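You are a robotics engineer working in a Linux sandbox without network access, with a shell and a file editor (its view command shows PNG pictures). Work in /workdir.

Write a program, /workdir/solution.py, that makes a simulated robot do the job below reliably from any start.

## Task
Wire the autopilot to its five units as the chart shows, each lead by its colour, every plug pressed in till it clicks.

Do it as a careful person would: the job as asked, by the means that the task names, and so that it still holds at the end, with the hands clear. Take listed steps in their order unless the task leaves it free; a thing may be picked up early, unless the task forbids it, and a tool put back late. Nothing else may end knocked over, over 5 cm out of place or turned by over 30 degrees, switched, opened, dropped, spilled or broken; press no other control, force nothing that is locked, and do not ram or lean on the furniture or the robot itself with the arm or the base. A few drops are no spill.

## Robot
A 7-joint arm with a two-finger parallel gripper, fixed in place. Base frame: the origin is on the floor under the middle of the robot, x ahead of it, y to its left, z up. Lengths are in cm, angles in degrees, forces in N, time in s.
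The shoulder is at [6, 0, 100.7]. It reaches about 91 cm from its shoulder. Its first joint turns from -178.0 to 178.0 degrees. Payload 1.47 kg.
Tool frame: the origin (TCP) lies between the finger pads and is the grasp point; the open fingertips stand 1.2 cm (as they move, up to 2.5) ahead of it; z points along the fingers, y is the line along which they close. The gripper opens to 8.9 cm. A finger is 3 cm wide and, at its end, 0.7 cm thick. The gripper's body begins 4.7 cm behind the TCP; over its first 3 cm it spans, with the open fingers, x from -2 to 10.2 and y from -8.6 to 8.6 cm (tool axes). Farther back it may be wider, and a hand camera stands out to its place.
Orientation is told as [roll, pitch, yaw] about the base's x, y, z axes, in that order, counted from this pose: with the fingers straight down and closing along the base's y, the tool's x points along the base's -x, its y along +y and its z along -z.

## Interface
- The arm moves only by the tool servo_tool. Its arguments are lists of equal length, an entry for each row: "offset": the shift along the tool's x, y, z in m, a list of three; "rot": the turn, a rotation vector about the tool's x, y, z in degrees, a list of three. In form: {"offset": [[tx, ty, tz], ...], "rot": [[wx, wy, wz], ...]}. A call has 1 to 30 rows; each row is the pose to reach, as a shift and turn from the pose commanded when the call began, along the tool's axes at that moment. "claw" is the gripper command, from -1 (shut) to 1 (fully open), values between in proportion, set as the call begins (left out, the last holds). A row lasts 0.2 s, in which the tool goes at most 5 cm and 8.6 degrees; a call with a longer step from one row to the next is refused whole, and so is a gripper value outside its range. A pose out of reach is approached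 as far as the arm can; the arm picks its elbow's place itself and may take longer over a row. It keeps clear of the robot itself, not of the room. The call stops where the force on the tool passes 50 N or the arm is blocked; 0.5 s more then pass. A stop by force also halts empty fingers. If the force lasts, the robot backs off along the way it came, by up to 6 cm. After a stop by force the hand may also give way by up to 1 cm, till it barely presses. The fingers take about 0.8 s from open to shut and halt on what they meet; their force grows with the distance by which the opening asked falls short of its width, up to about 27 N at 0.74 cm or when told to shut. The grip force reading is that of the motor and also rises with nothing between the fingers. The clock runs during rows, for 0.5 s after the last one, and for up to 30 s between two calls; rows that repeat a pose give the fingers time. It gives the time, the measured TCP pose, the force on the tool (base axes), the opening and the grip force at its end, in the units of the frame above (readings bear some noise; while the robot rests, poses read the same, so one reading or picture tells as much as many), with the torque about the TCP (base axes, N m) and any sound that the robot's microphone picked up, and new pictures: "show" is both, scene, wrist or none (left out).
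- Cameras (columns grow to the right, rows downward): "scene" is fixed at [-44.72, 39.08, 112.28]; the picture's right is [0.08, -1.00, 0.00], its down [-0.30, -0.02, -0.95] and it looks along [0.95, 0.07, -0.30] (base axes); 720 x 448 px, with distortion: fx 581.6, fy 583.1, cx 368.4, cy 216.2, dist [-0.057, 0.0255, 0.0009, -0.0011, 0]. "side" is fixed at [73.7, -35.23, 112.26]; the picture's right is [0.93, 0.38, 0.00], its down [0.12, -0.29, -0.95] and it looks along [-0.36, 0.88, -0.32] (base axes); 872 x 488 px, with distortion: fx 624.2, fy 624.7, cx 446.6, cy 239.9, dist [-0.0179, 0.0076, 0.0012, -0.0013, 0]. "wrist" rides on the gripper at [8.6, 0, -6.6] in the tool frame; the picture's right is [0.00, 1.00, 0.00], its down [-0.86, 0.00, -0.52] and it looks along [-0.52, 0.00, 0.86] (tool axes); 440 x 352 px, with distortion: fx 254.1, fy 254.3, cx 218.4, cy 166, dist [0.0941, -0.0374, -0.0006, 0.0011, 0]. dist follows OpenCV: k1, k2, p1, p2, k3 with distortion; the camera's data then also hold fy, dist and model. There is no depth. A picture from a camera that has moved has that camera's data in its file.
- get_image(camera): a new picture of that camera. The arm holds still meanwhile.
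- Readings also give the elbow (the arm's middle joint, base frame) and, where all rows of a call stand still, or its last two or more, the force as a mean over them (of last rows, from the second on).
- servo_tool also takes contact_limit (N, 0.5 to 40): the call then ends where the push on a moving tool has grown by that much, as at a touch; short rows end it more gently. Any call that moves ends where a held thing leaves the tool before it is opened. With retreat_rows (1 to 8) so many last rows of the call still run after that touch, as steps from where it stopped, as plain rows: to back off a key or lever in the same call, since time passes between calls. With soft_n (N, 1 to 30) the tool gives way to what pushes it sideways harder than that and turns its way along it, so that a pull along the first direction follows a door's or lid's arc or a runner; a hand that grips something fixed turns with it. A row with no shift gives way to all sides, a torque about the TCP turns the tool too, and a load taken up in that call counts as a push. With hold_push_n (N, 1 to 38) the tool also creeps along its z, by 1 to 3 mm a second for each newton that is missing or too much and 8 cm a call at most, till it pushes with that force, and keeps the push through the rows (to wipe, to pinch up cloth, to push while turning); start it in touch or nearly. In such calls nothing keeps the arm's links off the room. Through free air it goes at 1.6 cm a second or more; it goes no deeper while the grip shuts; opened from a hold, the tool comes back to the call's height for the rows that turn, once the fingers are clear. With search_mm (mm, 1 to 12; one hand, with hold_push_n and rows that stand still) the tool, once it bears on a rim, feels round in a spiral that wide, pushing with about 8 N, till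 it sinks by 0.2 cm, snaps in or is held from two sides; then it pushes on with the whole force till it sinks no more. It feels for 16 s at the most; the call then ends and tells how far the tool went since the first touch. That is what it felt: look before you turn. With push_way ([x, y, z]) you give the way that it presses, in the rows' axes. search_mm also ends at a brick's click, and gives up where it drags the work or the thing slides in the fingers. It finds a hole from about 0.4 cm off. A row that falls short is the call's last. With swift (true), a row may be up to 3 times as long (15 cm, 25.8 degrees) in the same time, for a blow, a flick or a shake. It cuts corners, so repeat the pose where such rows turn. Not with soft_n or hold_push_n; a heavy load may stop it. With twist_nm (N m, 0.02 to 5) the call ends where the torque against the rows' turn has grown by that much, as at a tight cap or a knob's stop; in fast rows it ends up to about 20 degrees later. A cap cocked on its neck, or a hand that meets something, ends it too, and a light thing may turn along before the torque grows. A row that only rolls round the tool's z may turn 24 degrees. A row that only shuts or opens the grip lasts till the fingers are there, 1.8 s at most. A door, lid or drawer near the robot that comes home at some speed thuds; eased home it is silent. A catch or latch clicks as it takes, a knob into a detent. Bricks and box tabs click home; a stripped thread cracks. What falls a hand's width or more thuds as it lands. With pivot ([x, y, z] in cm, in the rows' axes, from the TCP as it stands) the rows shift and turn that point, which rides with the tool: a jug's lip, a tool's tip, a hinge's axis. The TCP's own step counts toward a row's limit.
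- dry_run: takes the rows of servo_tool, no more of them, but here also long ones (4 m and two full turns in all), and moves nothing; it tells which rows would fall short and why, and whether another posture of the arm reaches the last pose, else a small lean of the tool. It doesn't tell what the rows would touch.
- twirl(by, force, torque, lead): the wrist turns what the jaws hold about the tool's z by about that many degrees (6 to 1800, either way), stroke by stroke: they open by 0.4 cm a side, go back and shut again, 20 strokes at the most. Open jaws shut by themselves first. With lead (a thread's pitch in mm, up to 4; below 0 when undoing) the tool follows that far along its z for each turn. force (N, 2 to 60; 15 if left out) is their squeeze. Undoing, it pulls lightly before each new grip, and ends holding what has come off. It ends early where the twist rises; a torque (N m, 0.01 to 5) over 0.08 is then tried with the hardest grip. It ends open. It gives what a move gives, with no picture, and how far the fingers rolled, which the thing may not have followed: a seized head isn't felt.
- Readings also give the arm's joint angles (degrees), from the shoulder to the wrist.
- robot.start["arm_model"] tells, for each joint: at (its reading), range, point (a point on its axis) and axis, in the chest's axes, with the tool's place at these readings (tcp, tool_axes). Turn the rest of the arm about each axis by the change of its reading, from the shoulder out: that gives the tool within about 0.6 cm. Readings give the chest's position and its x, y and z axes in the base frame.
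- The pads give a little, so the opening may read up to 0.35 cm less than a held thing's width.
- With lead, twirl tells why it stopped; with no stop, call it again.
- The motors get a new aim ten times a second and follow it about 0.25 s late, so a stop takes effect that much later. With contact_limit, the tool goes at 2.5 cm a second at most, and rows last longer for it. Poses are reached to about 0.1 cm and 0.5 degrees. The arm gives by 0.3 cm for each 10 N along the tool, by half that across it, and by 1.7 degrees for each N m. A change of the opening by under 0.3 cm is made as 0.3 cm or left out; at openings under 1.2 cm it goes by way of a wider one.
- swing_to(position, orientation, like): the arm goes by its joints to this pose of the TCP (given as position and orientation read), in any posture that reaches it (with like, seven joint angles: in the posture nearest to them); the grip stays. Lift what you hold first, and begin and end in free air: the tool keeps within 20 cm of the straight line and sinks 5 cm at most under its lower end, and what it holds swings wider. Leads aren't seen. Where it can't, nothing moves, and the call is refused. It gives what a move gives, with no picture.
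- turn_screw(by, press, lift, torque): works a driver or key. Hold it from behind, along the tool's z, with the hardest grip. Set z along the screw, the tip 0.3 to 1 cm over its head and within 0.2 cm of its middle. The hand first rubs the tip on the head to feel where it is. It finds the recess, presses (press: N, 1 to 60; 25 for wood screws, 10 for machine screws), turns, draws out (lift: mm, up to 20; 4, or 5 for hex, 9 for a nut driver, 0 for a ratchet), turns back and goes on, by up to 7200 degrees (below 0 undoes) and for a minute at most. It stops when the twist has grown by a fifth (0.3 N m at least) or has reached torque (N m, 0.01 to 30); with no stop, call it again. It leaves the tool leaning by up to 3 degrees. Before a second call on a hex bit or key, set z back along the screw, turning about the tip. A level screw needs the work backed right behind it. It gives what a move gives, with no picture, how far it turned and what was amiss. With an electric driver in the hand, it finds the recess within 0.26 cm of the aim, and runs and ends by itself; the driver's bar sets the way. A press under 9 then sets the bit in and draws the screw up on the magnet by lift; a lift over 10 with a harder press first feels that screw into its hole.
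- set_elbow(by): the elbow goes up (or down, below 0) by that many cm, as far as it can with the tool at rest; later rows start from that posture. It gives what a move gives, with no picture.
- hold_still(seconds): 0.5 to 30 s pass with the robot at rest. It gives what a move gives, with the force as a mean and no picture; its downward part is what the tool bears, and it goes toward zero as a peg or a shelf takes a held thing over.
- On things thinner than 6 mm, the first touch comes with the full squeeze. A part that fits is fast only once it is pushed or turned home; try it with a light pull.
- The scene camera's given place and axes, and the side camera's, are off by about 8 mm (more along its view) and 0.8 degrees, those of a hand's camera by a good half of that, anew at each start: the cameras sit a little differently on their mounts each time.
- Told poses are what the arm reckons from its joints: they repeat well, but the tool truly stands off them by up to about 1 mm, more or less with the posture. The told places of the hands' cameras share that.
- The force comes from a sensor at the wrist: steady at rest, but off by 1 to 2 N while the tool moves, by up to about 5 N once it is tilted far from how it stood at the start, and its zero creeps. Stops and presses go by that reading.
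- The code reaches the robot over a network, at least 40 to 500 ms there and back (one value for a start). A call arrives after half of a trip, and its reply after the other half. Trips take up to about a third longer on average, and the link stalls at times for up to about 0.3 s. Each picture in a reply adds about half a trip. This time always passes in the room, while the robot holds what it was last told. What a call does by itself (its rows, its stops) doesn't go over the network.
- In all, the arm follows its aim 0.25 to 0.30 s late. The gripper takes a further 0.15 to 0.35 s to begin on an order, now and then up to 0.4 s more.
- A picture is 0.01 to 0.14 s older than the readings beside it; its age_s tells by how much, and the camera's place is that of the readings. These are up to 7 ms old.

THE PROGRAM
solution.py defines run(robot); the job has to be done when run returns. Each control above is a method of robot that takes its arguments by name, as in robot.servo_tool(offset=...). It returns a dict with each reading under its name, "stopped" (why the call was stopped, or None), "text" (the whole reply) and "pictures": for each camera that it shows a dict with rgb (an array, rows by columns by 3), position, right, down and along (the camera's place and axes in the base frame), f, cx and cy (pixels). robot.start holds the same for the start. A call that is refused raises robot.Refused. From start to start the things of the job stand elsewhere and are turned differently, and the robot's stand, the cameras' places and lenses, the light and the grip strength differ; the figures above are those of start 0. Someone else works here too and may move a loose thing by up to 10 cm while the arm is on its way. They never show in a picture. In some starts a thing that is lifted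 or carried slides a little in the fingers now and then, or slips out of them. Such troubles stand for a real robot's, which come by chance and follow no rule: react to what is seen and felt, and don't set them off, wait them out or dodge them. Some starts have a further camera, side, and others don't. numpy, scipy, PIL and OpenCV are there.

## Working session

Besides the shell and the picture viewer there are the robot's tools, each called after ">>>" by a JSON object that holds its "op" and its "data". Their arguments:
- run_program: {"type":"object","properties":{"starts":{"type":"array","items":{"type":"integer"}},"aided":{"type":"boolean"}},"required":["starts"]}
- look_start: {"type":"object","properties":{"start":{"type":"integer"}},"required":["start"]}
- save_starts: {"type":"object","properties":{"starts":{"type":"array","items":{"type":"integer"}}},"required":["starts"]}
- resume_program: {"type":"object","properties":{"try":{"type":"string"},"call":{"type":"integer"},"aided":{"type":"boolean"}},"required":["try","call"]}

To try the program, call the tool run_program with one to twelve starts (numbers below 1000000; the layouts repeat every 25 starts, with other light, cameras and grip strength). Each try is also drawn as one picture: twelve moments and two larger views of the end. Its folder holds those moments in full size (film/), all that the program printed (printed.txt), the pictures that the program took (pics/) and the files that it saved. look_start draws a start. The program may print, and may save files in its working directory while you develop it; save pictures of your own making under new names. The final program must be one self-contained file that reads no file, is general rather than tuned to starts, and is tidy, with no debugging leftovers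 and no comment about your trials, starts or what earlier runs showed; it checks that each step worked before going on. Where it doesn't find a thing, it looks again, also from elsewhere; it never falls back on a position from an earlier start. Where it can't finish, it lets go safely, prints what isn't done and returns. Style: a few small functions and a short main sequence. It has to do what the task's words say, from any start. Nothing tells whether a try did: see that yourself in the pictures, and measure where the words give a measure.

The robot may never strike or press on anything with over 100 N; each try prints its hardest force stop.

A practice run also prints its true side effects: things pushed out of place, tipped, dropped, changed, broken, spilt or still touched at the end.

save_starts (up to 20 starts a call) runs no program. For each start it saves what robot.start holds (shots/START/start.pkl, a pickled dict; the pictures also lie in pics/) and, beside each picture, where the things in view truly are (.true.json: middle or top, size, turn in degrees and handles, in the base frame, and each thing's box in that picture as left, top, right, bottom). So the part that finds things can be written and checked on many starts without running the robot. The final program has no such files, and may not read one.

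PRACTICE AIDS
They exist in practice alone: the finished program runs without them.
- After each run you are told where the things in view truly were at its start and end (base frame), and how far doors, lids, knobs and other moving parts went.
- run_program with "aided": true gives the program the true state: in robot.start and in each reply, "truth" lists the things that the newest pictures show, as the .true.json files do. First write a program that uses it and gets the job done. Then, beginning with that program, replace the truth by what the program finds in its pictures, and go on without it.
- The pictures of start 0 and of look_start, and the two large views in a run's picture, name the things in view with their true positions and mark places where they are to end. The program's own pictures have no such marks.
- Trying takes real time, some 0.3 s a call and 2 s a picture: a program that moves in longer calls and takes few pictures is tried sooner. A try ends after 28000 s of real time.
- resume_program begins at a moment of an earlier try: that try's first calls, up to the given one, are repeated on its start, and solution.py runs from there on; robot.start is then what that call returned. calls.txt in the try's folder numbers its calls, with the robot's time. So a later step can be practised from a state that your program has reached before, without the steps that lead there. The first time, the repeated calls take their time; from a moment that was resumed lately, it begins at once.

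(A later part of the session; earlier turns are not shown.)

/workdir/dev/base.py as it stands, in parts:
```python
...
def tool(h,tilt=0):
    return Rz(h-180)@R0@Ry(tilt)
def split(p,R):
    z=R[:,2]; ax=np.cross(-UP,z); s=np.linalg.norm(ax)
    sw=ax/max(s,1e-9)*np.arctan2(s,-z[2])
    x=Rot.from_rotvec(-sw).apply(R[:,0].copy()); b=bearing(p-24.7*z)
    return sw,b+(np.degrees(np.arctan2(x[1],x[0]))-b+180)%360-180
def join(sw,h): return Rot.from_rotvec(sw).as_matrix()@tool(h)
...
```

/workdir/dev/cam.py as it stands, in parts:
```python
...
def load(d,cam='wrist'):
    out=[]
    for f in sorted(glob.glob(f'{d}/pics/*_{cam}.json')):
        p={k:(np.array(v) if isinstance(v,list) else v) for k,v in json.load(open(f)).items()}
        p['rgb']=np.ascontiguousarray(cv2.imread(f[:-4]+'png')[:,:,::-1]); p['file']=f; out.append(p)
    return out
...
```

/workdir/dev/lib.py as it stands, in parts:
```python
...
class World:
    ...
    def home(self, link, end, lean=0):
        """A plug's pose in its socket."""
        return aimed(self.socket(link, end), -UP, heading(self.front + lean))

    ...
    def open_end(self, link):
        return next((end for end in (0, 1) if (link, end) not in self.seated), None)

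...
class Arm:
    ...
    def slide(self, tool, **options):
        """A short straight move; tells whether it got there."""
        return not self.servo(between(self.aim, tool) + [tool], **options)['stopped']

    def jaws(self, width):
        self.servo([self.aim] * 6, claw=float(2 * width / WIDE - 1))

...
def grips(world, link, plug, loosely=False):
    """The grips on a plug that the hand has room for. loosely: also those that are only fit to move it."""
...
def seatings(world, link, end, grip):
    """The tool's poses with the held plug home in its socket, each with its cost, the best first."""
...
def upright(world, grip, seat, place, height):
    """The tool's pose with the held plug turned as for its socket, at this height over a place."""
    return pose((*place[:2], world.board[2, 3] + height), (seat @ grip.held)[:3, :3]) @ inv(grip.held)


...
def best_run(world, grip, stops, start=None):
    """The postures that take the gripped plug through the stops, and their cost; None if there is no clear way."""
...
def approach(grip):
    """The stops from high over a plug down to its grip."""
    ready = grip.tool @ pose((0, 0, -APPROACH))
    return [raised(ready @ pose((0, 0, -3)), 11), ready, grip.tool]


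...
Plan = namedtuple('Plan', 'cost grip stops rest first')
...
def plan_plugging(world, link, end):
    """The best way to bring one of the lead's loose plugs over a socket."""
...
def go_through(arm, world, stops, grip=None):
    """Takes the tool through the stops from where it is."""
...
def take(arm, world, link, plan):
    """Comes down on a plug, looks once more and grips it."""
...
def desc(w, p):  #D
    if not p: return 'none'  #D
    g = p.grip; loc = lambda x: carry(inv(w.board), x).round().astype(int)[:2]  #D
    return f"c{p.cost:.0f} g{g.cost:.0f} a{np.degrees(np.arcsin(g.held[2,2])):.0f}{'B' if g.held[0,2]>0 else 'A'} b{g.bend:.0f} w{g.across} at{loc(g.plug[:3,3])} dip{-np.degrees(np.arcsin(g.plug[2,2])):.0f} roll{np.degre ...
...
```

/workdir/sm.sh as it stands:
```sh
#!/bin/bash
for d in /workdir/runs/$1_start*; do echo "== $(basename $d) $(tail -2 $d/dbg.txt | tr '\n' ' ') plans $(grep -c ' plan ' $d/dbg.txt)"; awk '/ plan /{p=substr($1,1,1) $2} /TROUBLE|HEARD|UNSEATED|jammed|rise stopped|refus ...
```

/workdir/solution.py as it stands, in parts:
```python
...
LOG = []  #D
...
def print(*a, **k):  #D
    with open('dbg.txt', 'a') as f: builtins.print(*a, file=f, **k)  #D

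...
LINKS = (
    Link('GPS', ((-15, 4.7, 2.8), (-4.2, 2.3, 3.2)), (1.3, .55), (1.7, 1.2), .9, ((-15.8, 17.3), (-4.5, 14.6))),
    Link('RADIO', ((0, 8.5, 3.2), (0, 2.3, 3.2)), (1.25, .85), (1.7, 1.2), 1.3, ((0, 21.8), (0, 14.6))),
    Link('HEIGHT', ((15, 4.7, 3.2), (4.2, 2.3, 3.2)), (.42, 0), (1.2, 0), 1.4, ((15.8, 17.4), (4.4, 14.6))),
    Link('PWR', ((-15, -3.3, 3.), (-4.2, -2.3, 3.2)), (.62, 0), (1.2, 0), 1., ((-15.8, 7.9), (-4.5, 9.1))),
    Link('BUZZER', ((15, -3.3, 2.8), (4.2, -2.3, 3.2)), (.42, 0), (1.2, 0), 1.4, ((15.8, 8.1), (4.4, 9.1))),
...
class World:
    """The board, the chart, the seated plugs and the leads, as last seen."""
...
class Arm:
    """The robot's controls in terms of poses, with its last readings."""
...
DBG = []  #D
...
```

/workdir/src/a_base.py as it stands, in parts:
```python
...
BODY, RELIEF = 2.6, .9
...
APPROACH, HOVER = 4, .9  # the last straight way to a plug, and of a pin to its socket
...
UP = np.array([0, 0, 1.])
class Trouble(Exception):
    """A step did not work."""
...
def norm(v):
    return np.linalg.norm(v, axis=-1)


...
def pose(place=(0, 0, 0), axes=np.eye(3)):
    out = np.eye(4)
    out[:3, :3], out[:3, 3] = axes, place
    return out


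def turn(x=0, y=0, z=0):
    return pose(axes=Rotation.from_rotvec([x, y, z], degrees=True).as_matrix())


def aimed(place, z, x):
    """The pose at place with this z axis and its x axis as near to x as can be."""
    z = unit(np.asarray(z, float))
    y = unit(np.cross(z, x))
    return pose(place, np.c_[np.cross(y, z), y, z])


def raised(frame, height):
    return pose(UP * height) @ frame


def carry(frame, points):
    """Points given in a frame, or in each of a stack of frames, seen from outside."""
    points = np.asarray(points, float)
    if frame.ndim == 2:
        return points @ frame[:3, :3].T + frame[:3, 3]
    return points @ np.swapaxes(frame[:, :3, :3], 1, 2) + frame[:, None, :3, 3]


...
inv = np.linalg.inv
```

```bash
cd /workdir && cat build.py && cat > dev/mk.py <<'E'
# usage: mk.py RUN n 'python body using arm, world'  -> builds solution.py with the state of that log entry embedded
import sys,pickle,base64,zlib,subprocess,numpy as np
run,n,body=sys.argv[1],int(sys.argv[2]),sys.argv[3]
D=pickle.load(open(f'/workdir/runs/{run}/log.pkl','rb')); st=D['log'][n-1]['state']
S=dict(board=D['board'].tolist(),chart=D['chart'].tolist(),fix=D['fix'].tolist(),tint=D['tint'].tolist(),seated=st['seated'],leads=[np.round(p,2).tolist() for p in st['leads']],loose=[[q.tolist() for q in p] for p in st['loose']])
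blob=base64.b64encode(zlib.compress(pickle.dumps(S,2))).decode()
open('/workdir/dev/_res.py','w').write(f'''
def run(robot):
    import base64, zlib
    S=pickle.loads(zlib.decompress(base64.b64decode({blob!r})))
    arm=Arm(robot); world=World(np.array(S['board'])); world.chart=np.array(S['chart']); arm.mount_fix=np.array(S['fix']); arm.tint=np.array(S['tint'])
    world.colour=dict(zip(LINKS,('blue','yellow','green','red','white'))); DBG.append(world); LOG.append(dict(pic=None))
    world.seated={{(LINKS[i],e) for i,e in S['seated']}}; world.leads={{L:np.array(p).reshape(-1,3) for L,p in zip(LINKS,S['leads'])}}; world.loose={{L:[np.array(q) for q in p] for L,p in zip(LINKS,S['loose'])}}
    blue,yellow,green,red,white=LINKS
    try:
'''+''.join('        '+l+'\n' for l in body.split('\n'))+'''    finally:
        LOG[0].update({k:v for k,v in LOG[1].items() if k in ('pic','tool','width','truth','tag')} if len(LOG)>1 else {})
        pickle.dump(dict(log=LOG, board=world.board, chart=world.chart, fix=arm.mount_fix, tint=arm.tint), open('log.pkl', 'wb'))
''')
subprocess.run(['python3','build.py','dev/_res.py'],cwd='/workdir')
l=[l for l in open(f'/workdir/runs/{run}/calls.txt') if 'get_image' in l]
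print('call',l[n-1].strip())
E
python3 dev/mk.py 018_start203 18 'TRACE[1]=1
import itertools
def tr(self):
    r=self.robot.get_image(camera="side"); r=self.robot.get_image(camera="scene"); B=inv(world.board)
    print("      trace", carry(B, (self.tool @ self.grip.held)[:3, 3]).round(), [(carry(B, t["centre"]).round().tolist(), t.get("tilt")) for t in r.get("truth") or [] if t["name"] == "yellow plug"])
Arm.trace=tr
plug_in(arm,world,yellow,True)'
```

```text
import sys,glob,re
src=''.join(open(f).read() for f in sorted(glob.glob('/workdir/src/*.py')))
mode=sys.argv[1] if len(sys.argv)>1 else 'dev'
open('/workdir/dev/lib.py','w').write(src+'\nprint = builtins.print\n')
if mode=='final': src=''.join(l for l in src.splitlines(True) if not l.rstrip().endswith('#D'))
elif mode!='dev': src+='\n'+open(mode).read()
open('/workdir/solution.py','w').write(src)
call 62 77.8 s get_image
```

>>> {"op": "resume_program", "data": {"try": "018_start203", "call": 62, "aided": true}}

```text
start 203: the program ran to its end; ended at 157 s after 46 calls; force stops 0; side effects: none; picture: runs/023_start203/film.png
truly, at the start (base frame, cm): red lead middle [5.0, 53.4, 73.3]; red plug middle [10.0, 45.9, 73.6], turned -132.0 degrees; red plug middle [12.9, 49.2, 73.6], turned -132.0 degrees; blue lead middle [15.1, 55.9, 73.3]; blue plug middle [19.5, 48.0, 73.6], turned -137.0 degrees; blue plug middle [22.6, 51.0, 73.6], turned -138.0 degrees; yellow lead middle [17.2, 63.0, 73.3]; yellow plug middle [23.9, 56.8, 73.6], turned -120.0 degrees; yellow plug middle [25.8, 60.0, 73.6], turned -121.0 degrees; green lead middle [66.0, 15.6, 73.3]; green plug middle [57.4, 19.0, 73.6], turned 55.0 degrees; green plug middle [60.0, 22.6, 73.6], turned 55.0 degrees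; white lead middle [61.5, 10.1, 73.3]; white plug middle [52.3, 11.0, 73.6], turned 71.0 degrees; white plug middle [53.7, 15.2, 73.6], turned 71.0 degrees; wiring chart middle [54.4, 47.0, 87.5], turned -46.0 degrees
truly, at the end (base frame, cm): red lead middle [5.0, 53.4, 73.3]; red plug middle [10.0, 45.9, 73.6], turned -132.0 degrees; red plug middle [12.9, 49.2, 73.6], turned -132.0 degrees; blue lead middle [15.1, 55.9, 73.3]; blue plug middle [19.5, 48.0, 73.6], turned -137.0 degrees; blue plug middle [22.6, 51.0, 73.6], turned -138.0 degrees; yellow lead middle [46.0, 35.8, 77.6]; yellow plug middle [40.9, 36.7, 76.9], turned 133.0 degrees; yellow plug middle [40.9, 42.7, 73.8], turned 110.0 degrees; green lead middle [66.0, 15.6, 73.3]; green plug middle [57.4, 19.0, 73.6], turned 55.0 degrees; green plug middle [60.0, 22.6, 73.6], turned 55.0 degrees; white lead middle [61.5, 10.1, 73.3]; white plug middle [52.3, 11.0, 73.6], turned 71.0 degrees; white plug middle [53.7, 15.2, 73.6], turned 71.0 degrees; wiring chart middle [54.4, 47.0, 87.5], turned -46.0 degrees
```

```bash
cd /workdir && cat runs/023_start203/dbg.txt | cut -c1-150; cat > dev/m.py <<'E'
import sys,glob,cv2,numpy as np
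d,cam=sys.argv[1:3]; x0,y0,x1,y1=map(int,sys.argv[3].split(',')); nc=int(sys.argv[4]); sl=eval('slice(%s)'%sys.argv[5]) if len(sys.argv)>5 else slice(None); k=float(sys.argv[6]) if len(sys.argv)>6 else 1
F=sorted(glob.glob(f'/workdir/runs/{d}/pics/*_{cam}.png'))[sl]; ims=[]
for f in F:
    im=cv2.resize(cv2.imread(f)[y0:y1,x0:x1],None,fx=k,fy=k,interpolation=cv2.INTER_CUBIC); cv2.putText(im,f.split('/')[-1][:-4],(2,12),0,.4,(255,0,255),1); ims.append(im)
while len(ims)%nc: ims.append(ims[0]*0)
cv2.imwrite('/workdir/dev/v.png',np.vstack([np.hstack(ims[i:i+nc]) for i in range(0,len(ims),nc)])); print(len(F))
E
python3 dev/m.py 023_start203 scene 100,60,480,400 4 1,None
```

```text
yellow 0 plan c22 g6 a50B b-1 w1.7 at[-26  11] dip-0 roll0 rest[-23  15] move none t 77.8 n 1
   ready 0.97 [ 0.   -0.09 -0.07] true[-0.02  0.15  0.07] tilt 90 vs 90
   grip 1.71 [-0.03 -0.03 -0.01] true[-0.02  0.01  0.11] tilt 90 vs 90
      trace [-26.  11.  13.] [([-26.0, 11.0, 13.0], 90), ([-27.0, 15.0, 1.0], 73)]
      trace [-26.  12.  18.] [([-26.0, 12.0, 18.0], 51), ([-26.0, 13.0, 2.0], 49)]
      trace [-26.  13.  24.] [([-26.0, 13.0, 24.0], 5), ([-23.0, 14.0, 5.0], 6)]
      trace [-26.  13.  22.] [([-26.0, 13.0, 23.0], 2), ([-23.0, 15.0, 4.0], 5)]
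      trace [-26.  13.  19.] [([-26.0, 13.0, 20.0], 2), ([-23.0, 15.0, 2.0], 9)]
      trace [-13.  11.  15.] [([-13.0, 11.0, 16.0], 2), ([-21.0, 14.0, 1.0], 57)]
      trace [-0.  8. 11.] [([-0.0, 8.0, 12.0], 2), ([-5.0, 13.0, 1.0], 70)]
      trace [-0.  8.  5.] [([0.0, 8.0, 6.0], 2), ([-4.0, 13.0, 1.0], 89)]
   hover 1.71 true[ 0.01 -0.04  0.15] tilt 2 vs 0
   press 10 4 None [-0.08  0.04  0.45] 0.9 [-3.1, -5.2, 11.4] [-0.18, 0.06, -0.48] 
   press 20 None snap [-0.04  0.03 -0.03] 2.1 [-1.4, -3.4, 20.9] None 
7
```

View /workdir/dev/v.png

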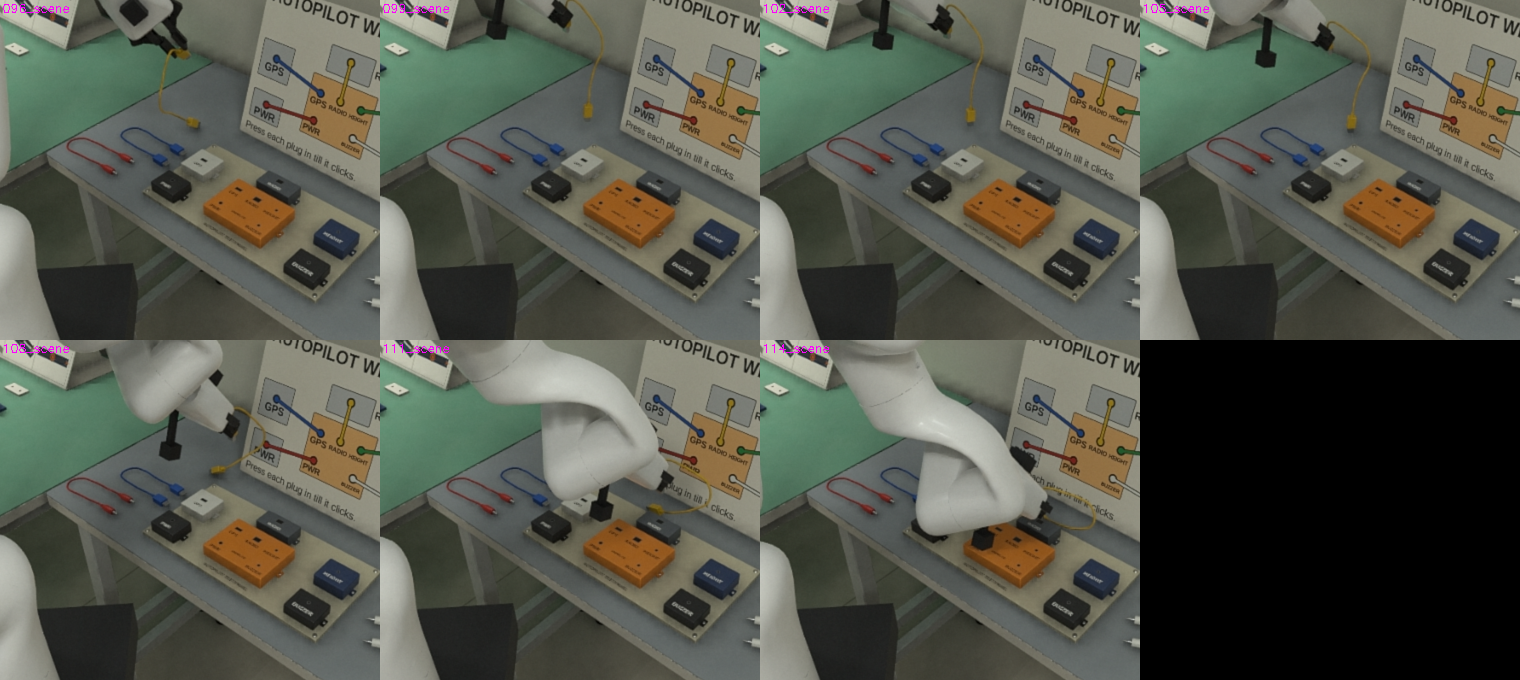

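```bash
cd /workdir && ./sm.sh 018 | cut -c1-900; ls shots | tr '\n' ' '
```

```text
== 018_start200 Not wired: RADIO, HEIGHT t 4580.8  plans 74
b0:is in the way x1;b0:plug did not click x2;g0:is in the way x3;g0:plug did not click x8;g0:plug is not where x1;g0:plug is out of x11;g0:refused x1;g1:plug is out of x3;w0:plug did not click x3;y0:plug is out of x30;
== 018_start201 Not wired: RADIO t 2991.8  plans 40
g1:plug did not click x1;w0:HEARD thud x1;w0:arm was stopped: the x1;y0:jammed x24;y0:plug did not click x1;y0:plug sits askew in x8;y1:jammed x1;
== 018_start202 Not wired: RADIO t 3346.9  plans 42
b0:HEARD pop x1;b0:rise x1;g1:arm was stopped: the x2;r1:rise x1;y0:plug did not click x11;y0:plug is not where x1;y0:way for the arm x1;y1:UNSEATED b0 x1;y1:plug is out of x15;
== 018_start203 Not wired: RADIO t 2282.9  plans 45
b1:plug did not click x2;g1:plug did not click x2;r0:is in the way x1;r0:plug did not click x1;y1:plug is out of x29;
== 018_start204 Not wired: GPS, RADIO, HEIGHT t 6054.8  plans 113
b0:is in the way x8;b0:jammed x27;b0:plug did not click x1;b0:plug is out of x1;b0:plug sits askew in x9;b1:jammed x19;b1:plug did not click x2;b1:plug sits askew in x5;g1:plug is out of x29;r0:HEARD thud x1;r0:arm was stopped: the x1;r0:plug did not click x4;r0:refused x1;r1:HEARD pop x1;r1:is in the way x12;r1:plug did not click x1;y1:plug is out of x28;
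== 018_start205 Not wired: HEIGHT t 4085.9  plans 29
b1:plug did not click x1;g0:plug did not click x1;g1:UNSEATED y1 x1;g1:grip missed the plug x1;g1:loose plug was found x9;r0:plug did not click x1;y0:plug did not click x1;y1:HEARD pop x1;y1:UNSEATED g1 x1;y1:is in the way x4;y1:jammed x6;y1:plug did not click x1;
== 018_start206 Not wired: RADIO t 3070.5  plans 41
g1:plug did not click x2;g1:refused x2;w1:plug did not click x1;y0:is in the way x2;y0:jammed x18;y0:plug did not click x2;y0:plug sits askew in x5;y1:plug is out of x17;
== 018_start208 Not wired: RADIO t 2713.2  plans 38
r1:refused x1;y0:grip missed the plug x2;y0:is in the way x1;y0:jammed x3;y0:plug did not click x3;y0:plug is not where x1;y1:plug is out of x7;
== 018_start209 Not wired: RADIO t 2109.7  plans 41
b1:grip missed the plug x1;r1:plug did not click x1;r1:refused x1;w0:plug did not click x1;y1:plug is out of x28;
== 018_start210 All five leads are wired. t 1785.3  plans 21

== 018_start211 Not wired: RADIO, HEIGHT t 5920.2  plans 86
b0:HEARD pop x1;b0:HEARD thud x1;b0:is in the way x1;b0:jammed x6;b0:loose plug was found x2;b0:plug did not click x4;b0:plug is not where x1;b0:plug is out of x1;b0:plug sits askew in x2;b0:plug slipped out t x1;b0:refused x2;b1:plug did not click x1;b1:plug sits askew in x2;g0:plug did not click x1;g1:plug is out of x27;r1:plug did not click x1;y1:HEARD pop x1;y1:UNSEATED b0 x1;y1:arm was stopped: the x1;y1:is in the way x8;y1:jammed x2;y1:plug is out of x9;y1:plug sits askew in x1;
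== 018_start212 Not wired: RADIO t 3248.0  plans 44
g1:grip missed the plug x1;g1:plug did not click x1;r0:plug did not click x1;r1:plug did not click x2;y0:plug did not click x1;y1:is in the way x1;
0 1 10 11 12 13 14 15 16 17 18 19 2 20 21 22 23 24 3 4 5 6 7 8 9 
```

```bash
cd /workdir && python3 -c "
import pickle
L=pickle.load(open('runs/018_start203/log.pkl','rb'))['log']
for t in L[24]['truth']:
    if 'yellow' in t['name']: print(t)
"; cat > dev/b1.txt <<'E'
def state(c):
    r=robot.get_image(camera="scene"); B=inv(world.board); h=(arm.tool@arm.grip.held)[:3,3]
    T=[t for t in r.get("truth") or [] if t["name"]==c+" plug" and norm(h-t["centre"])>1.5]
    return " ".join(f"{carry(B,t['centre']).round(1)} tilt {t.get('tilt')} turn {(t.get('yaw',t.get('turn',0))-world.front-180)%360-180:.0f}" for t in T)
link=yellow
plan=plan_plugging(world,link,0); print(desc(world,plan)); take(arm,world,link,plan); g=arm.grip
seat=plan.stops[-1]; plug=seat@g.held; side=np.sign(g.bend*plug[:3,1]@world.board[:3,0]); print('side',side)
def at(x,y,h): return upright(world,g,seat,carry(world.board,(x,y,0)),h)
go_through(arm,world,[raised(g.tool,12),at(-20,5,25)],g)
for y0,dx,ym,hm in ((-5,0,6,14),(-5,0,6,14),(-2,0,8,14),(-2,0,8,16),(-5,0,3,12),(-5,3,6,14),(-7,0,7,14),(-5,-2,6,14)):
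    x=side*6.2; y=y0-1.5
    go_through(arm,world,[at(x,y,25)],g); a=state("yellow")
    go_through(arm,world,[at(x,y,20),at(x+side*dx,ym,hm)],g); b=state("yellow")
    go_through(arm,world,[raised(seat,2),seat],g)
    print((y0,dx,ym,hm),a,'|',b,'|',state("yellow"))
    go_through(arm,world,[at(x,y+4,25)],g)
E
python3 dev/mk.py 018_start203 18 "$(cat dev/b1.txt)"
```

```text
{'name': 'yellow lead', 'centre': [47.3, 34.7, 79.4], 'corners': [[41.1, 36.8, 79.5], [51.2, 31.9, 79.8], [51.2, 32.0, 80.6], [41.1, 36.9, 80.8]], 'top_z': 82.7}
{'name': 'yellow plug', 'centre': [41.0, 36.7, 76.9], 'size': [1.7, 1.2, 3.9], 'yaw': 135.0, 'tilt': 2, 'foot_top_z': [74.9, 78.8]}
{'name': 'yellow plug', 'centre': [43.9, 39.4, 73.9], 'size': [1.7, 1.2, 3.9], 'yaw': 128.0, 'tilt': 85, 'foot_top_z': [72.9, 74.9]}
call 62 77.8 s get_image
```

>>> {"op": "resume_program", "data": {"try": "018_start203", "call": 62, "aided": true}}

```text
start 203: the program crashed; ended at 202 s after 115 calls; force stops 0; side effects: ap yellow lead a is still touched; picture: runs/024_start203/film.png
truly, at the start (base frame, cm): red lead middle [5.0, 53.4, 73.3]; red plug middle [10.0, 45.9, 73.6], turned -132.0 degrees; red plug middle [12.9, 49.2, 73.6], turned -132.0 degrees; blue lead middle [15.1, 55.9, 73.3]; blue plug middle [19.5, 48.0, 73.6], turned -137.0 degrees; blue plug middle [22.6, 51.0, 73.6], turned -138.0 degrees; yellow lead middle [17.2, 63.0, 73.3]; yellow plug middle [23.9, 56.8, 73.6], turned -120.0 degrees; yellow plug middle [25.8, 60.0, 73.6], turned -121.0 degrees; green lead middle [66.0, 15.6, 73.3]; green plug middle [57.4, 19.0, 73.6], turned 55.0 degrees; green plug middle [60.0, 22.6, 73.6], turned 55.0 degrees; white lead middle [61.5, 10.1, 73.3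]; white plug middle [52.3, 11.0, 73.6], turned 71.0 degrees; white plug middle [53.7, 15.2, 73.6], turned 71.0 degrees; wiring chart middle [54.4, 47.0, 87.5], turned -46.0 degrees
truly, at the end (base frame, cm): red lead middle [5.0, 53.4, 73.3]; red plug middle [10.0, 45.9, 73.6], turned -132.0 degrees; red plug middle [12.9, 49.2, 73.6], turned -132.0 degrees; blue lead middle [15.1, 55.9, 73.3]; blue plug middle [19.5, 48.0, 73.6], turned -137.0 degrees; blue plug middle [22.6, 51.0, 73.6], turned -138.0 degrees; yellow lead middle [41.2, 25.0, 93.6]; yellow plug middle [37.7, 24.6, 98.7], turned 135.0 degrees; yellow plug middle [40.6, 25.0, 78.8], turned -161.0 degrees; green lead middle [66.0, 15.6, 73.3]; green plug middle [57.4, 19.0, 73.6], turned 55.0 degrees; green plug middle [60.0, 22.6, 73.6], turned 55.0 degrees; white lead middle [61.5, 10.1, 73.3]; white plug middle [52.3, 11.0, 73.6], turned 71.0 degrees; white plug middle [53.7, 15.2, 73.6], turned 71.0 degrees; wiring chart middle [54.4, 47.0, 87.5], turned -46.0 degrees
Traceback (most recent call last):
  File "solution.py", line 1374, in run
    go_through(arm,world,[at(x,y,25)],g); a=state("yellow")
    ~~~~~~~~~~^^^^^^^^^^^^^^^^^^^^^^^^^^
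  File "solution.py", line 1098, in go_through
    raise Trouble('no way for the arm')
<run_path>.Trouble: no way for the arm
```

```bash
cd /workdir && cat runs/024_start203/dbg.txt | cut -c1-220
```

```text
c22 g6 a50B b-1 w1.7 at[-26  11] dip-0 roll0 rest[-23  15]
   ready 0.96 [ 0.   -0.1  -0.01] true[-0.02  0.16  0.  ] tilt 90 vs 90
   grip 1.71 [-0.02  0.01 -0.03] true[-0.02  0.07 -0.05] tilt 90 vs 90
side 1.0
(-5, 0, 6, 14) [17.5 -9.1  8.8] tilt 26 turn -33 | [ 7.9 -6.2  2. ] tilt 64 turn -27 | [ 8.1 -2.5  1.6] tilt 90 turn -75
   refused [  89.    4.  -47.  159.  -11.  -22. -170.] [  35.  -10.    0.  162.  -28.  -13. -160.]
   refused [  35.  -10.    0.  162.  -28.  -13. -160.] [  61.  -32.  -31.  163.  -43.    7. -155.]
   refused [  61.  -32.  -31.  163.  -43.    7. -155.] [  69.  -54.  -36.  162.  -46.   31. -158.]
(-5, 0, 6, 14) [ 8.5 -2.1  6. ] tilt 7 turn -25 | [ 8.9 -2.5  2.2] tilt 63 turn -45 | [ 8.6 -1.4  1.6] tilt 90 turn -73
   refused [  89.    4.  -47.  159.  -11.  -22. -170.] [  35.  -10.    0.  162.  -28.  -13. -160.]
   refused [  35.  -10.    0.  162.  -28.  -13. -160.] [  61.  -32.  -31.  163.  -43.    7. -155.]
   refused [  61.  -32.  -31.  163.  -43.    7. -155.] [  69.  -54.  -36.  162.  -46.   31. -158.]
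(-2, 0, 8, 14) [ 8.4 -1.1  5.8] tilt 4 turn -26 | [ 8.6 -0.3  2.2] tilt 63 turn -43 | [8.4 0.6 1.6] tilt 90 turn -74
   refused [  90.    3.  -48.  158.  -12.  -21. -170.] [  44.  -10.   -8.  160.  -26.  -11. -162.]
   refused [  44.  -10.   -8.  160.  -26.  -11. -162.] [  64.  -31.  -32.  160.  -40.   10. -158.]
   refused [  64.  -31.  -32.  160.  -40.   10. -158.] [  70.  -45.  -37.  157.  -44.   25. -158.]
   refused [ 134.   37. -130.  138. -109.  -55.  -78.] [ 165.   30. -155.  141. -126.  -43.  -68.]
(-2, 0, 8, 16) [8.5 0.8 5.9] tilt 6 turn -25 | [ 8.1 -0.   2.4] tilt 53 turn -47 | [7.9 1.1 1.6] tilt 90 turn -73
   refused [  90.    3.  -48.  158.  -12.  -21. -170.] [  44.  -10.   -8.  160.  -26.  -11. -162.]
   refused [  44.  -10.   -8.  160.  -26.  -11. -162.] [  64.  -31.  -32.  160.  -40.   10. -158.]
   refused [  64.  -31.  -32.  160.  -40.   10. -158.] [  70.  -45.  -37.  157.  -44.   25. -158.]
(-5, 0, 3, 12) [ 8.5 -0.8  6.1] tilt 10 turn -23 | [ 9.1 -2.3  1.9] tilt 71 turn -24 | [ 8.6 -1.6  1.6] tilt 90 turn -73
   refused [  89.    4.  -47.  159.  -11.  -22. -170.] [  35.  -10.    0.  162.  -28.  -13. -160.]
   refused [  35.  -10.    0.  162.  -28.  -13. -160.] [  61.  -32.  -31.  163.  -43.    7. -155.]
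   refused [  61.  -32.  -31.  163.  -43.    7. -155.] [  69.  -54.  -36.  162.  -46.   31. -158.]
(-5, 3, 6, 14) [ 8.4 -2.1  5.9] tilt 7 turn -24 | [ 8.9 -2.9  2.1] tilt 65 turn -41 | [ 8.6 -1.5  1.6] tilt 90 turn -75
   refused [  89.    4.  -47.  159.  -11.  -22. -170.] [  35.  -10.    0.  162.  -28.  -13. -160.]
   refused [  35.  -10.    0.  162.  -28.  -13. -160.] [  61.  -32.  -31.  163.  -43.    7. -155.]
   refused [  61.  -32.  -31.  163.  -43.    7. -155.] [  69.  -54.  -36.  162.  -46.   31. -158.]
```

```bash
cd /workdir && python3 dev/m.py 024_start203 scene 250,150,490,370 3 1,7 2
```

```text
6
```

View /workdir/dev/v.png

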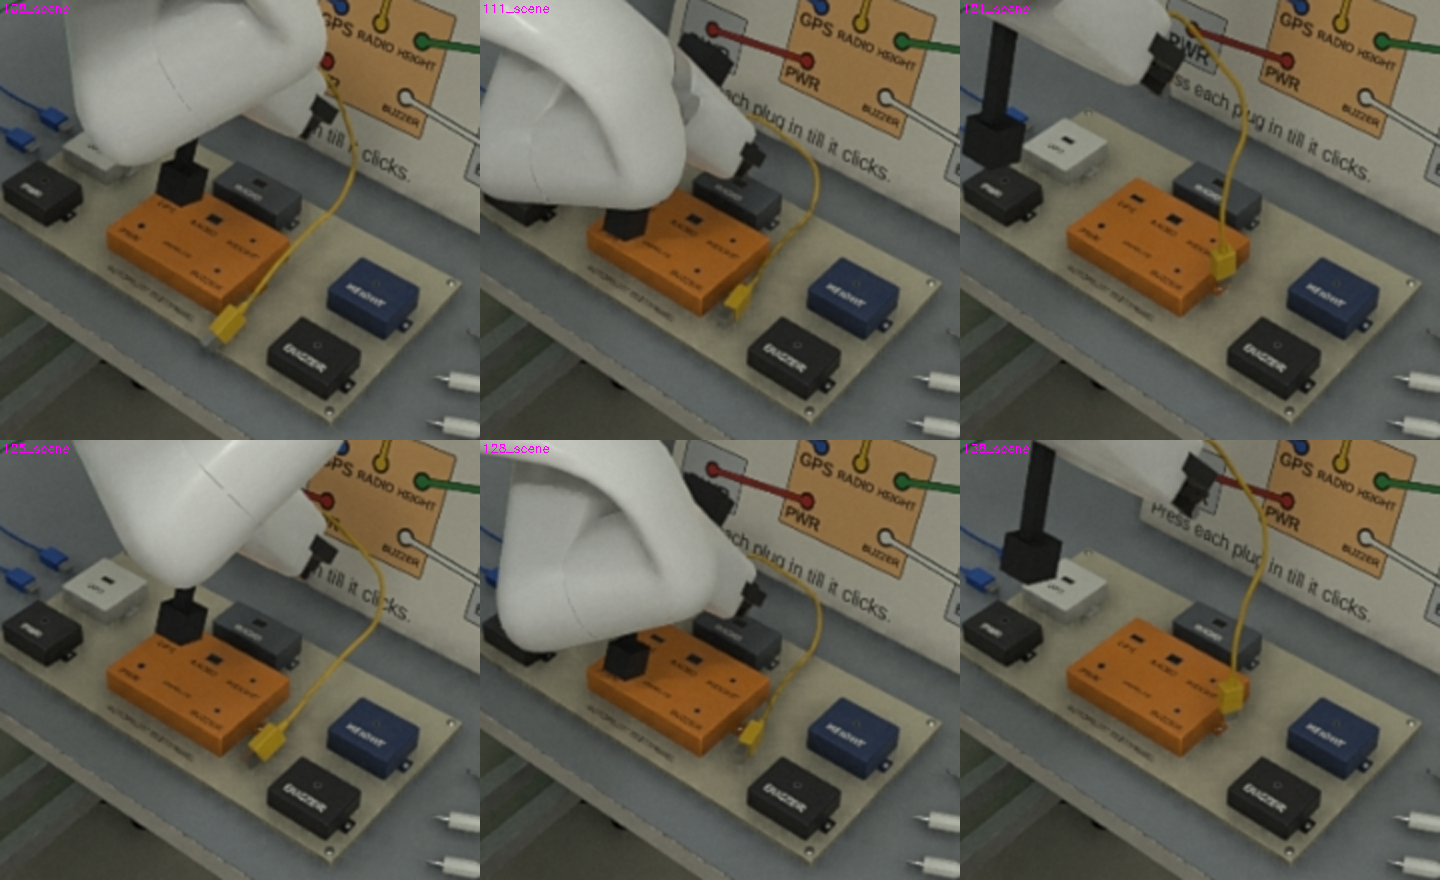

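```bash
cd /workdir && for d in runs/018_start*; do awk -v R=${d: -3} '/ plan /{c=$1; e=$2; r=""; for(i=1;i<=NF;i++) if($i ~ /^roll/){r=$i; break}; for(i=1;i<=NF;i++) if($i ~ /^w1/){w=$i; break}; j=""} /jammed/{j=j" "$2} / grip /&&(c=="blue"||c=="yellow")&&$1=="grip"{ if(r!="roll0"&&r!="roll-0"||j!="") print R, c, e, w, r, j, "->", $2}' $d/dbg.txt; done | uniq | awk '{printf "%s; ", $0} END{print ""}' | sed 's/yellow/y/g; s/blue/b/g; s/roll/r/g'
```

```text
200 b 0 w1.7 r-1  -> 1.72; 200 b 0 w1.7 r-5  -> 1.72; 201 y 0 w1.7 r34  2.08 2.08 2.08 -> 2.08; 201 y 0 w1.7 r33  2.08 2.08 2.08 -> 2.03; 201 y 0 w1.7 r31  2.08 2.08 2.03 -> 2.03; 201 y 0 w1.7 r32  2.03 2.08 2.03 -> 2.03; 201 y 0 w1.7 r30  2.08 2.03 2.08 -> 2.03; 201 y 0 w1.7 r31  2.03 2.03 2.03 -> 2.03; 201 y 0 w1.7 r29  2.03 2.03 2.03 -> 2.03; 201 y 0 w1.7 r31  2.08 2.08 2.03 -> 2.03; 201 y 1 w1.7 r0  2.03 -> 1.27; 201 y 1 w1.7 r4  -> 1.72; 201 y 1 w1.7 r5  -> 1.72; 201 y 1 w1.7 r3  -> 1.69; 201 y 1 w1.7 r5  -> 1.69; 201 y 1 w1.7 r5  -> 1.72; 201 y 1 w1.7 r6  -> 1.72; 201 y 1 w1.7 r2  -> 1.69; 201 y 1 w1.7 r6  -> 1.72; 201 y 1 w1.7 r2  -> 1.72; 201 y 1 w1.7 r4  -> 1.69; 201 y 1 w1.7 r6  -> 1.72; 201 y 1 w1.7 r6  -> 1.69; 201 y 1 w1.7 r3  -> 1.72; 201 y 1 w1.7 r6  -> 1.69; 201 y 1 w1.7 r7  -> 1.72; 202 y 0 w1.7 r4  -> 1.73; 202 y 0 w1.7 r-1  -> 1.73; 202 y 0 w1.7 r4  -> 1.73; 202 y 0 w1.7 r-1  -> 1.73; 202 y 0 w1.7 r1  -> 1.73; 202 y 0 w1.7 r2  -> 1.73; 202 y 0 w1.7 r-1  -> 1.73; 202 y 0 w1.7 r6  -> 1.73; 202 y 0 w1.7 r5  -> 1.79; 202 y 0 w1.7 r20  -> 1.73; 204 b 0 w1.7 r-33  2.07 2.07 2.04 -> 2.07; 204 b 0 w1.7 r-34  2.07 2.07 2.07 -> 2.07; 204 b 0 w1.7 r-33  2.07 2.07 2.07 -> 2.07; 204 b 0 w1.7 r-33  2.07 2.07 2.04 -> 2.04; 204 b 0 w1.7 r-33  2.07 2.04 2.04 -> 2.04; 204 b 0 w1.7 r-33  2.07 2.07 2.07 -> 2.07; 204 b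 0 w1.7 r-33  2.04 2.04 2.07 -> 2.04; 204 b 0 w1.7 r-33  2.07 2.04 2.07 -> 2.04; 204 b 0 w1.7 r-32  2.07 2.04 2.04 -> 2.04; 204 b 1 w1.7 r-0  2.04 2.07 2.07 -> 2.07; 204 b 1 w1.7 r0  2.04 2.01 2.01 -> 2.04; 204 b 1 w1.7 r0  2.07 2.04 2.07 -> 2.04; 204 b 1 w1.7 r0  2.07 2.04 2.04 -> 2.07; 204 b 1 w1.7 r0  2.07 2.04 2.07 -> 2.04; 204 b 1 w1.7 r0  2.07 2.01 2.04 -> 2.07; 204 b 1 w1.2 r44  2.04 -> 1.23; 205 y 1 w1.7 r0  2.05 2.08 2.08 -> 2.08; 205 y 1 w1.7 r0  2.05 2.05 2.05 -> 2.05; 205 b 1 w1.7 r-5  -> 1.73; 205 y 1 w1.7 r6  -> 1.73; 206 y 0 w1.7 r0  2.07 2.07 2.07 -> 2.07; 206 y 0 w1.7 r8  -> 1.73; 206 y 0 w1.7 r-19  2.05 2.05 2.05 -> 2.05; 206 y 0 w1.7 r-22  2.07 2.05 2.07 -> 2.07; 206 y 0 w1.7 r-32  2.07 2.07 2.07 -> 2.07; 206 y 0 w1.7 r-39  2.05 2.05 1.96 -> 1.2; 208 y 0 w1.7 r-40  2.04 2.04 2.04 -> 2.04; 208 y 0 w1.2 r3  -> 1.2; 208 y 0 w1.7 r21  -> 1.72; 208 y 0 w1.2 r-1  -> 1.2; 208 y 1 w1.7 r-1  -> 1.72; 208 y 1 w1.7 r-10  -> 1.72; 208 y 1 w1.7 r-3  -> 1.72; 208 y 1 w1.7 r-7  -> 1.72; 208 y 1 w1.7 r-4  -> 1.68; 208 y 1 w1.7 r-10  -> 1.72; 208 y 1 w1.7 r-5  -> 1.72; 208 y 1 w1.7 r-2  -> 1.72; 208 y 1 w1.7 r-7  -> 1.72; 211 y 1 w1.2 r5  -> 1.21; 211 y 1 w1.7 r-43  2.03 -> 1.21; 211 b 0 w1.7 r-9  -> 1.8; 211 b 1 w1.2 r-28  -> 1.24; 211 y 1 w1.2 r38  1.31 -> 1.24; 211 y 1 w1.2 r-1  -> 1.24; 211 y 1 w1.7 r4  -> 1.73; 211 b 0 w1.7 r-20  1.96 2.09 2.03 -> 2.09; 211 b 0 w1.2 r5  1.73 1.73 1.73 -> 1.73; 211 b 0 w1.7 r-20  -> 1.24; 211 b 0 w1.7 r4  -> 1.73; 211 b 0 w1.7 r-2  -> 1.73; 211 b 1 w1.2 r11  -> 1.24; 212 y 0 w1.7 r-13  -> 1.72; 212 y 0 w1.7 r-1  -> 1.72; 212 y 0 w1.7 r-8  -> 1.72; 
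```

```bash
cd /workdir && for r in 201 204 206; do grep -B2 -m1 jammed runs/018_start$r/dbg.txt | grep plan | cut -c1-150; done; cat > dev/b2.txt <<'E'
import sys
def test(arm, grip, tool):
    axis = grip.plug @ pose(-UP*BODY/2); axis = aimed(axis[:3,3], axis[:3,2], UP)
    def about(m): return axis @ m @ inv(axis) @ tool
    def go(name, t):
        arm.slide(t, contact_limit=8); arm.jaws(0); w=arm.width; arm.jaws(2.9); arm.slide(tool, contact_limit=8); print(name, w, end=' | ')
    for rep in range(2):
        go('plain', tool)
        for s in (1,-1):
            go(f'shift{s}', about(pose((0,.8*s,0)))); go('plain', tool)
        for s in (1,-1):
            go(f'roll{s}', raised(about(turn(z=18*s)),.5)); go('plain', tool)
        print()
    raise Trouble('end')
globals()['close_on']=test
link=LINK
plan=plan_plugging(world,link,world.open_end(link)); print(desc(world,plan))
with suppress(Trouble): take(arm,world,link,plan)
E
n=$(grep -B2 -m1 jammed runs/018_start201/dbg.txt | grep plan | awk '{print $NF}'); python3 dev/mk.py 018_start201 $n "$(sed s/LINK/yellow/ dev/b2.txt)"
```

```text
yellow 0 plan c7 g1 a60B b1 w1.7 at[18 17] dip17 roll34 rest[19 17] move none t 776.6 n 67
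blue 0 plan c16 g5 a35A b-1 w1.7 at[-31   4] dip8 roll-33 rest[-35  10] move none t 511.5 n 64
yellow 0 plan c35 g29 a45B b-1 w1.7 at[-17  16] dip0 roll0 rest[-19  17] move none t 1025.2 n 73
call 396 776.7 s get_image
```

>>> {"op": "resume_program", "data": {"try": "018_start201", "call": 396, "aided": true}}

```text
start 201: the program ran to its end; ended at 916 s after 82 calls; force stops 0; side effects: none; picture: runs/025_start201/film.png
truly, at the start (base frame, cm): red lead middle [4.5, 57.8, 73.3]; red plug middle [10.7, 51.2, 73.6], turned -123.0 degrees; red plug middle [13.1, 54.9, 73.6], turned -123.0 degrees; blue lead middle [14.9, 62.9, 73.3]; blue plug middle [19.6, 55.2, 73.6], turned -134.0 degrees; blue plug middle [22.7, 58.4, 73.6], turned -134.0 degrees; yellow lead middle [18.9, 70.5, 73.3]; yellow plug middle [23.5, 62.5, 73.6], turned -136.0 degrees; yellow plug middle [26.7, 65.6, 73.6], turned -136.0 degrees; green lead middle [66.5, 18.0, 73.3]; green plug middle [58.1, 21.8, 73.6], turned 52.0 degrees; green plug middle [60.8, 25.3, 73.6], turned 52.0 degrees; white lead middle [59.8, 11.8, 73.3]; white plug middle [51.1, 14.7, 73.6], turned 58.0 degrees; white plug middle [53.4, 18.5, 73.6], turned 58.0 degrees
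truly, at the end (base frame, cm): red lead middle [4.5, 57.8, 73.3]; red plug middle [10.7, 51.2, 73.6], turned -123.0 degrees; red plug middle [13.1, 54.9, 73.6], turned -123.0 degrees; blue lead middle [32.8, 48.6, 83.1]; blue plug middle [33.6, 42.4, 77.1], turned 136.0 degrees; blue plug middle [27.6, 51.7, 76.7], turned 135.0 degrees; yellow lead middle [50.8, 36.6, 75.3]; yellow plug middle [59.9, 37.0, 74.1], turned -99.0 degrees; yellow plug middle [55.4, 43.6, 73.6], turned -55.0 degrees; green lead middle [44.7, 36.5, 79.3]; green plug middle [39.5, 36.4, 76.8], turned -69.0 degrees; green plug middle [48.8, 30.5, 76.9], turned 165.0 degrees; white lead middle [59.8, 11.8, 73.3]; white plug middle [51.1, 14.7, 73.6], turned 58.0 degrees; white plug middle [53.4, 18.5, 73.6], turned 58.0 degrees; wiring chart middle [50.7, 58.9, 87.5], turned -39.0 degrees
```

```bash
cd /workdir && cat runs/025_start201/dbg.txt | cut -c1-220; python3 dev/mk.py 018_start204 64 "$(sed s/LINK/blue/ dev/b2.txt)"
```

```text
c7 g1 a60B b1 w1.7 at[18 17] dip17 roll34 rest[19 17]
   ready 0.97 [-0.    0.04  0.02] true[0.09 0.07 0.13] tilt 74 vs 73
plain 2.08 | shift1 2.03 | plain 2.08 | shift-1 1.2 | plain 2.08 | roll1 1.25 | plain 2.08 | roll-1 2.03 | plain 2.08 | 
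plain 2.13 | shift1 2.08 | plain 2.13 | shift-1 1.25 | plain 2.08 | roll1 1.95 | plain 2.08 | roll-1 1.95 | plain 2.08 | 
call 286 511.6 s get_image
```

>>> {"op": "resume_program", "data": {"try": "018_start204", "call": 286, "aided": true}}

```text
start 204: the program ran to its end; ended at 658 s after 81 calls; force stops 0; side effects: ap blue lead is still touched; picture: runs/026_start204/film.png
truly, at the start (base frame, cm): red lead middle [14.3, 49.3, 73.3]; red plug middle [19.4, 41.9, 73.6], turned -132.0 degrees; red plug middle [22.3, 45.2, 73.6], turned -132.0 degrees; blue lead middle [19.1, 58.6, 73.3]; blue plug middle [23.3, 50.7, 73.6], turned -138.0 degrees; blue plug middle [26.6, 53.6, 73.6], turned -138.0 degrees; yellow lead middle [31.8, 66.9, 73.3]; yellow plug middle [34.2, 58.0, 73.6], turned -151.0 degrees; yellow plug middle [38.0, 60.2, 73.6], turned -151.0 degrees; green lead middle [73.9, 16.2, 73.3]; green plug middle [64.7, 16.8, 73.6], turned 73.0 degrees; green plug middle [66.0, 21.0, 73.6], turned 73.0 degrees; white lead middle [65.4, 7.1, 73.3]; white plug middle [56.8, 10.4, 73.6], turned 55.0 degrees; white plug middle [59.3, 14.1, 73.6], turned 55.0 degrees
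truly, at the end (base frame, cm): red lead middle [14.3, 49.3, 73.3]; red plug middle [19.4, 41.9, 73.6], turned -132.0 degrees; red plug middle [22.2, 45.0, 73.6], turned -132.0 degrees; blue lead middle [21.4, 48.9, 74.0]; blue plug middle [23.0, 53.9, 74.0], turned 49.0 degrees; blue plug middle [27.7, 53.4, 73.7], turned -71.0 degrees; yellow lead middle [31.8, 66.9, 73.3]; yellow plug middle [34.2, 58.0, 73.6], turned -151.0 degrees; yellow plug middle [38.0, 60.2, 73.6], turned -151.0 degrees; green lead middle [64.8, 24.1, 79.7]; green plug middle [55.9, 23.4, 76.8], turned 168.0 degrees; green plug middle [75.1, 17.9, 73.7], turned 27.0 degrees; white lead middle [65.4, 7.1, 73.3]; white plug middle [56.8, 10.4, 73.6], turned 55.0 degrees; white plug middle [59.3, 14.1, 73.6], turned 55.0 degrees; wiring chart middle [64.1, 39.0, 87.5], turned -48.0 degrees
```

```bash
cd /workdir && cat runs/026_start204/dbg.txt | cut -c1-220
```

```text
c16 g5 a35A b-1 w1.7 at[-31   4] dip8 roll-33 rest[-35  10]
   ready 0.86 [-0.    0.   -0.09] true[ 0.02 -0.07  0.27] tilt 84 vs 82
plain 2.07 | shift1 2.01 | plain 1.95 | shift-1 1.71 | plain 2.07 | roll1 1.71 | plain 2.07 | roll-1 1.2 | plain 2.01 | 
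plain 2.04 | shift1 1.23 | plain 2.07 | shift-1 2.07 | plain 1.2 | roll1 2.04 | plain 2.04 | roll-1 2.01 | plain 2.04 | 
```

```bash
cd /workdir && cat > dev/b3.txt <<'E'
B=inv(world.board)
def free():
    r=robot.get_image(camera="scene"); h=(arm.tool@arm.grip.held)[:3,3]
    T=[t for t in r.get("truth") or [] if t["name"]==world.colour[link]+" plug" and norm(h-t["centre"])>1.5]
    return T[0] if T else None
def state():
    t=free()
    return f"{carry(B,t['centre']).round(1)} t{t.get('tilt')} y{(t.get('yaw',0)-world.front+90+90)%180-90:.0f}" if t else '?'
link=LINK
G=sorted((g for p in world.loose[link] for g in grips(world,link,p) if (g.held[0,2]>0)==ISB),key=lambda g:g.cost)
for g in G:
    S=seatings(world,link,0,g)
    if not S: continue
    seat=S[0][1]; plug=seat@g.held; side=np.sign(g.bend*plug[:3,1]@world.board[:3,0]); run=best_run(world,g,approach(g)+[raised(g.tool,12)])
    if run and side in SIDES: break
plan=Plan(0,g,[],None,run[0][0]); print(desc(world,plan),'side',side); take(arm,world,link,plan); g=arm.grip
seat=raised(world.home(link,0,0 if (plug[:3,0]@world.board[:3,1])<0 else 180)@inv(g.held),HOVER+link.pin)
lane=9.25*side if link is yellow else -9.25
def at(x,y,h,vertical):
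    R=aimed((0,0,0),-UP,np.cross(seat[:3,1],-UP)) if vertical else seat
    return pose(carry(world.board,(x,y,h)),(R@g.held)[:3,:3])@inv(g.held)
go_through(arm,world,[raised(g.tool,12),at(-20,5,28,1)],g)
sx,sy=link.sockets[0][:2]
for vertical,y0 in ((1,-2),(1,-5),(0,-2),(1,1)):
  with suppress(Trouble):
    e=-(at(0,0,0,vertical)@g.held)[2,2]; L=26-5.4*e; dy=3 if not vertical else 6*np.sqrt(1-e*e)+1
    x=lane+(.5-2.3)*side; y=y0-dy
    go_through(arm,world,[at(x,y,L+4.5,vertical)],g); P=[]
    for i in range(4):
        t=free(); P.append((carry(B,t['centre'])-(x,y,L+4.5)).round(1) if t else '?'); robot.hold_still(seconds=1.7)
    print((vertical,y0),'e',e.round(2),'dy',round(dy,1),*P)
    go_through(arm,world,[at(x,y,L-1,vertical)],g); a=state()
    go_through(arm,world,[at(x,sy-2,13,0)],g); b=state()
    go_through(arm,world,[raised(seat,1.5),seat],g)
    print('    ',a,'|',b,'|',state())
    go_through(arm,world,[at(x,sy,14,0),at(x,y+4,L+4,1)],g)
E
python3 dev/mk.py 018_start203 18 "$(sed 's/LINK/yellow/; s/ISB/False/; s/SIDES/(1,-1)/' dev/b3.txt)"
```

```text
call 62 77.8 s get_image
```

>>> {"op": "resume_program", "data": {"try": "018_start203", "call": 62, "aided": true}}

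```text
start 203: the program ran to its end; ended at 212 s after 110 calls; force stops 0; side effects: ap yellow lead a is still touched; picture: runs/027_start203/film.png
truly, at the start (base frame, cm): red lead middle [5.0, 53.4, 73.3]; red plug middle [10.0, 45.9, 73.6], turned -132.0 degrees; red plug middle [12.9, 49.2, 73.6], turned -132.0 degrees; blue lead middle [15.1, 55.9, 73.3]; blue plug middle [19.5, 48.0, 73.6], turned -137.0 degrees; blue plug middle [22.6, 51.0, 73.6], turned -138.0 degrees; yellow lead middle [17.2, 63.0, 73.3]; yellow plug middle [23.9, 56.8, 73.6], turned -120.0 degrees; yellow plug middle [25.8, 60.0, 73.6], turned -121.0 degrees; green lead middle [66.0, 15.6, 73.3]; green plug middle [57.4, 19.0, 73.6], turned 55.0 degrees; green plug middle [60.0, 22.6, 73.6], turned 55.0 degrees; white lead middle [61.5, 10.1, 73.3]; white plug middle [52.3, 11.0, 73.6], turned 71.0 degrees; white plug middle [53.7, 15.2, 73.6], turned 71.0 degrees; wiring chart middle [54.4, 47.0, 87.5], turned -46.0 degrees
truly, at the end (base frame, cm): red lead middle [5.0, 53.4, 73.3]; red plug middle [10.0, 45.9, 73.6], turned -132.0 degrees; red plug middle [12.9, 49.2, 73.6], turned -132.0 degrees; blue lead middle [15.1, 55.9, 73.3]; blue plug middle [19.5, 48.0, 73.6], turned -137.0 degrees; blue plug middle [22.6, 51.0, 73.6], turned -138.0 degrees; yellow lead middle [42.9, 28.1, 91.2]; yellow plug middle [39.6, 24.7, 100.8], turned 135.0 degrees; yellow plug middle [43.1, 25.8, 76.3], turned -77.0 degrees; green lead middle [66.0, 15.6, 73.3]; green plug middle [57.4, 19.0, 73.6], turned 55.0 degrees; green plug middle [60.0, 22.6, 73.6], turned 55.0 degrees; white lead middle [61.5, 10.1, 73.3]; white plug middle [52.3, 11.0, 73.6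], turned 71.0 degrees; white plug middle [53.7, 15.2, 73.6], turned 71.0 degrees; wiring chart middle [54.4, 47.0, 87.5], turned -46.0 degrees
```

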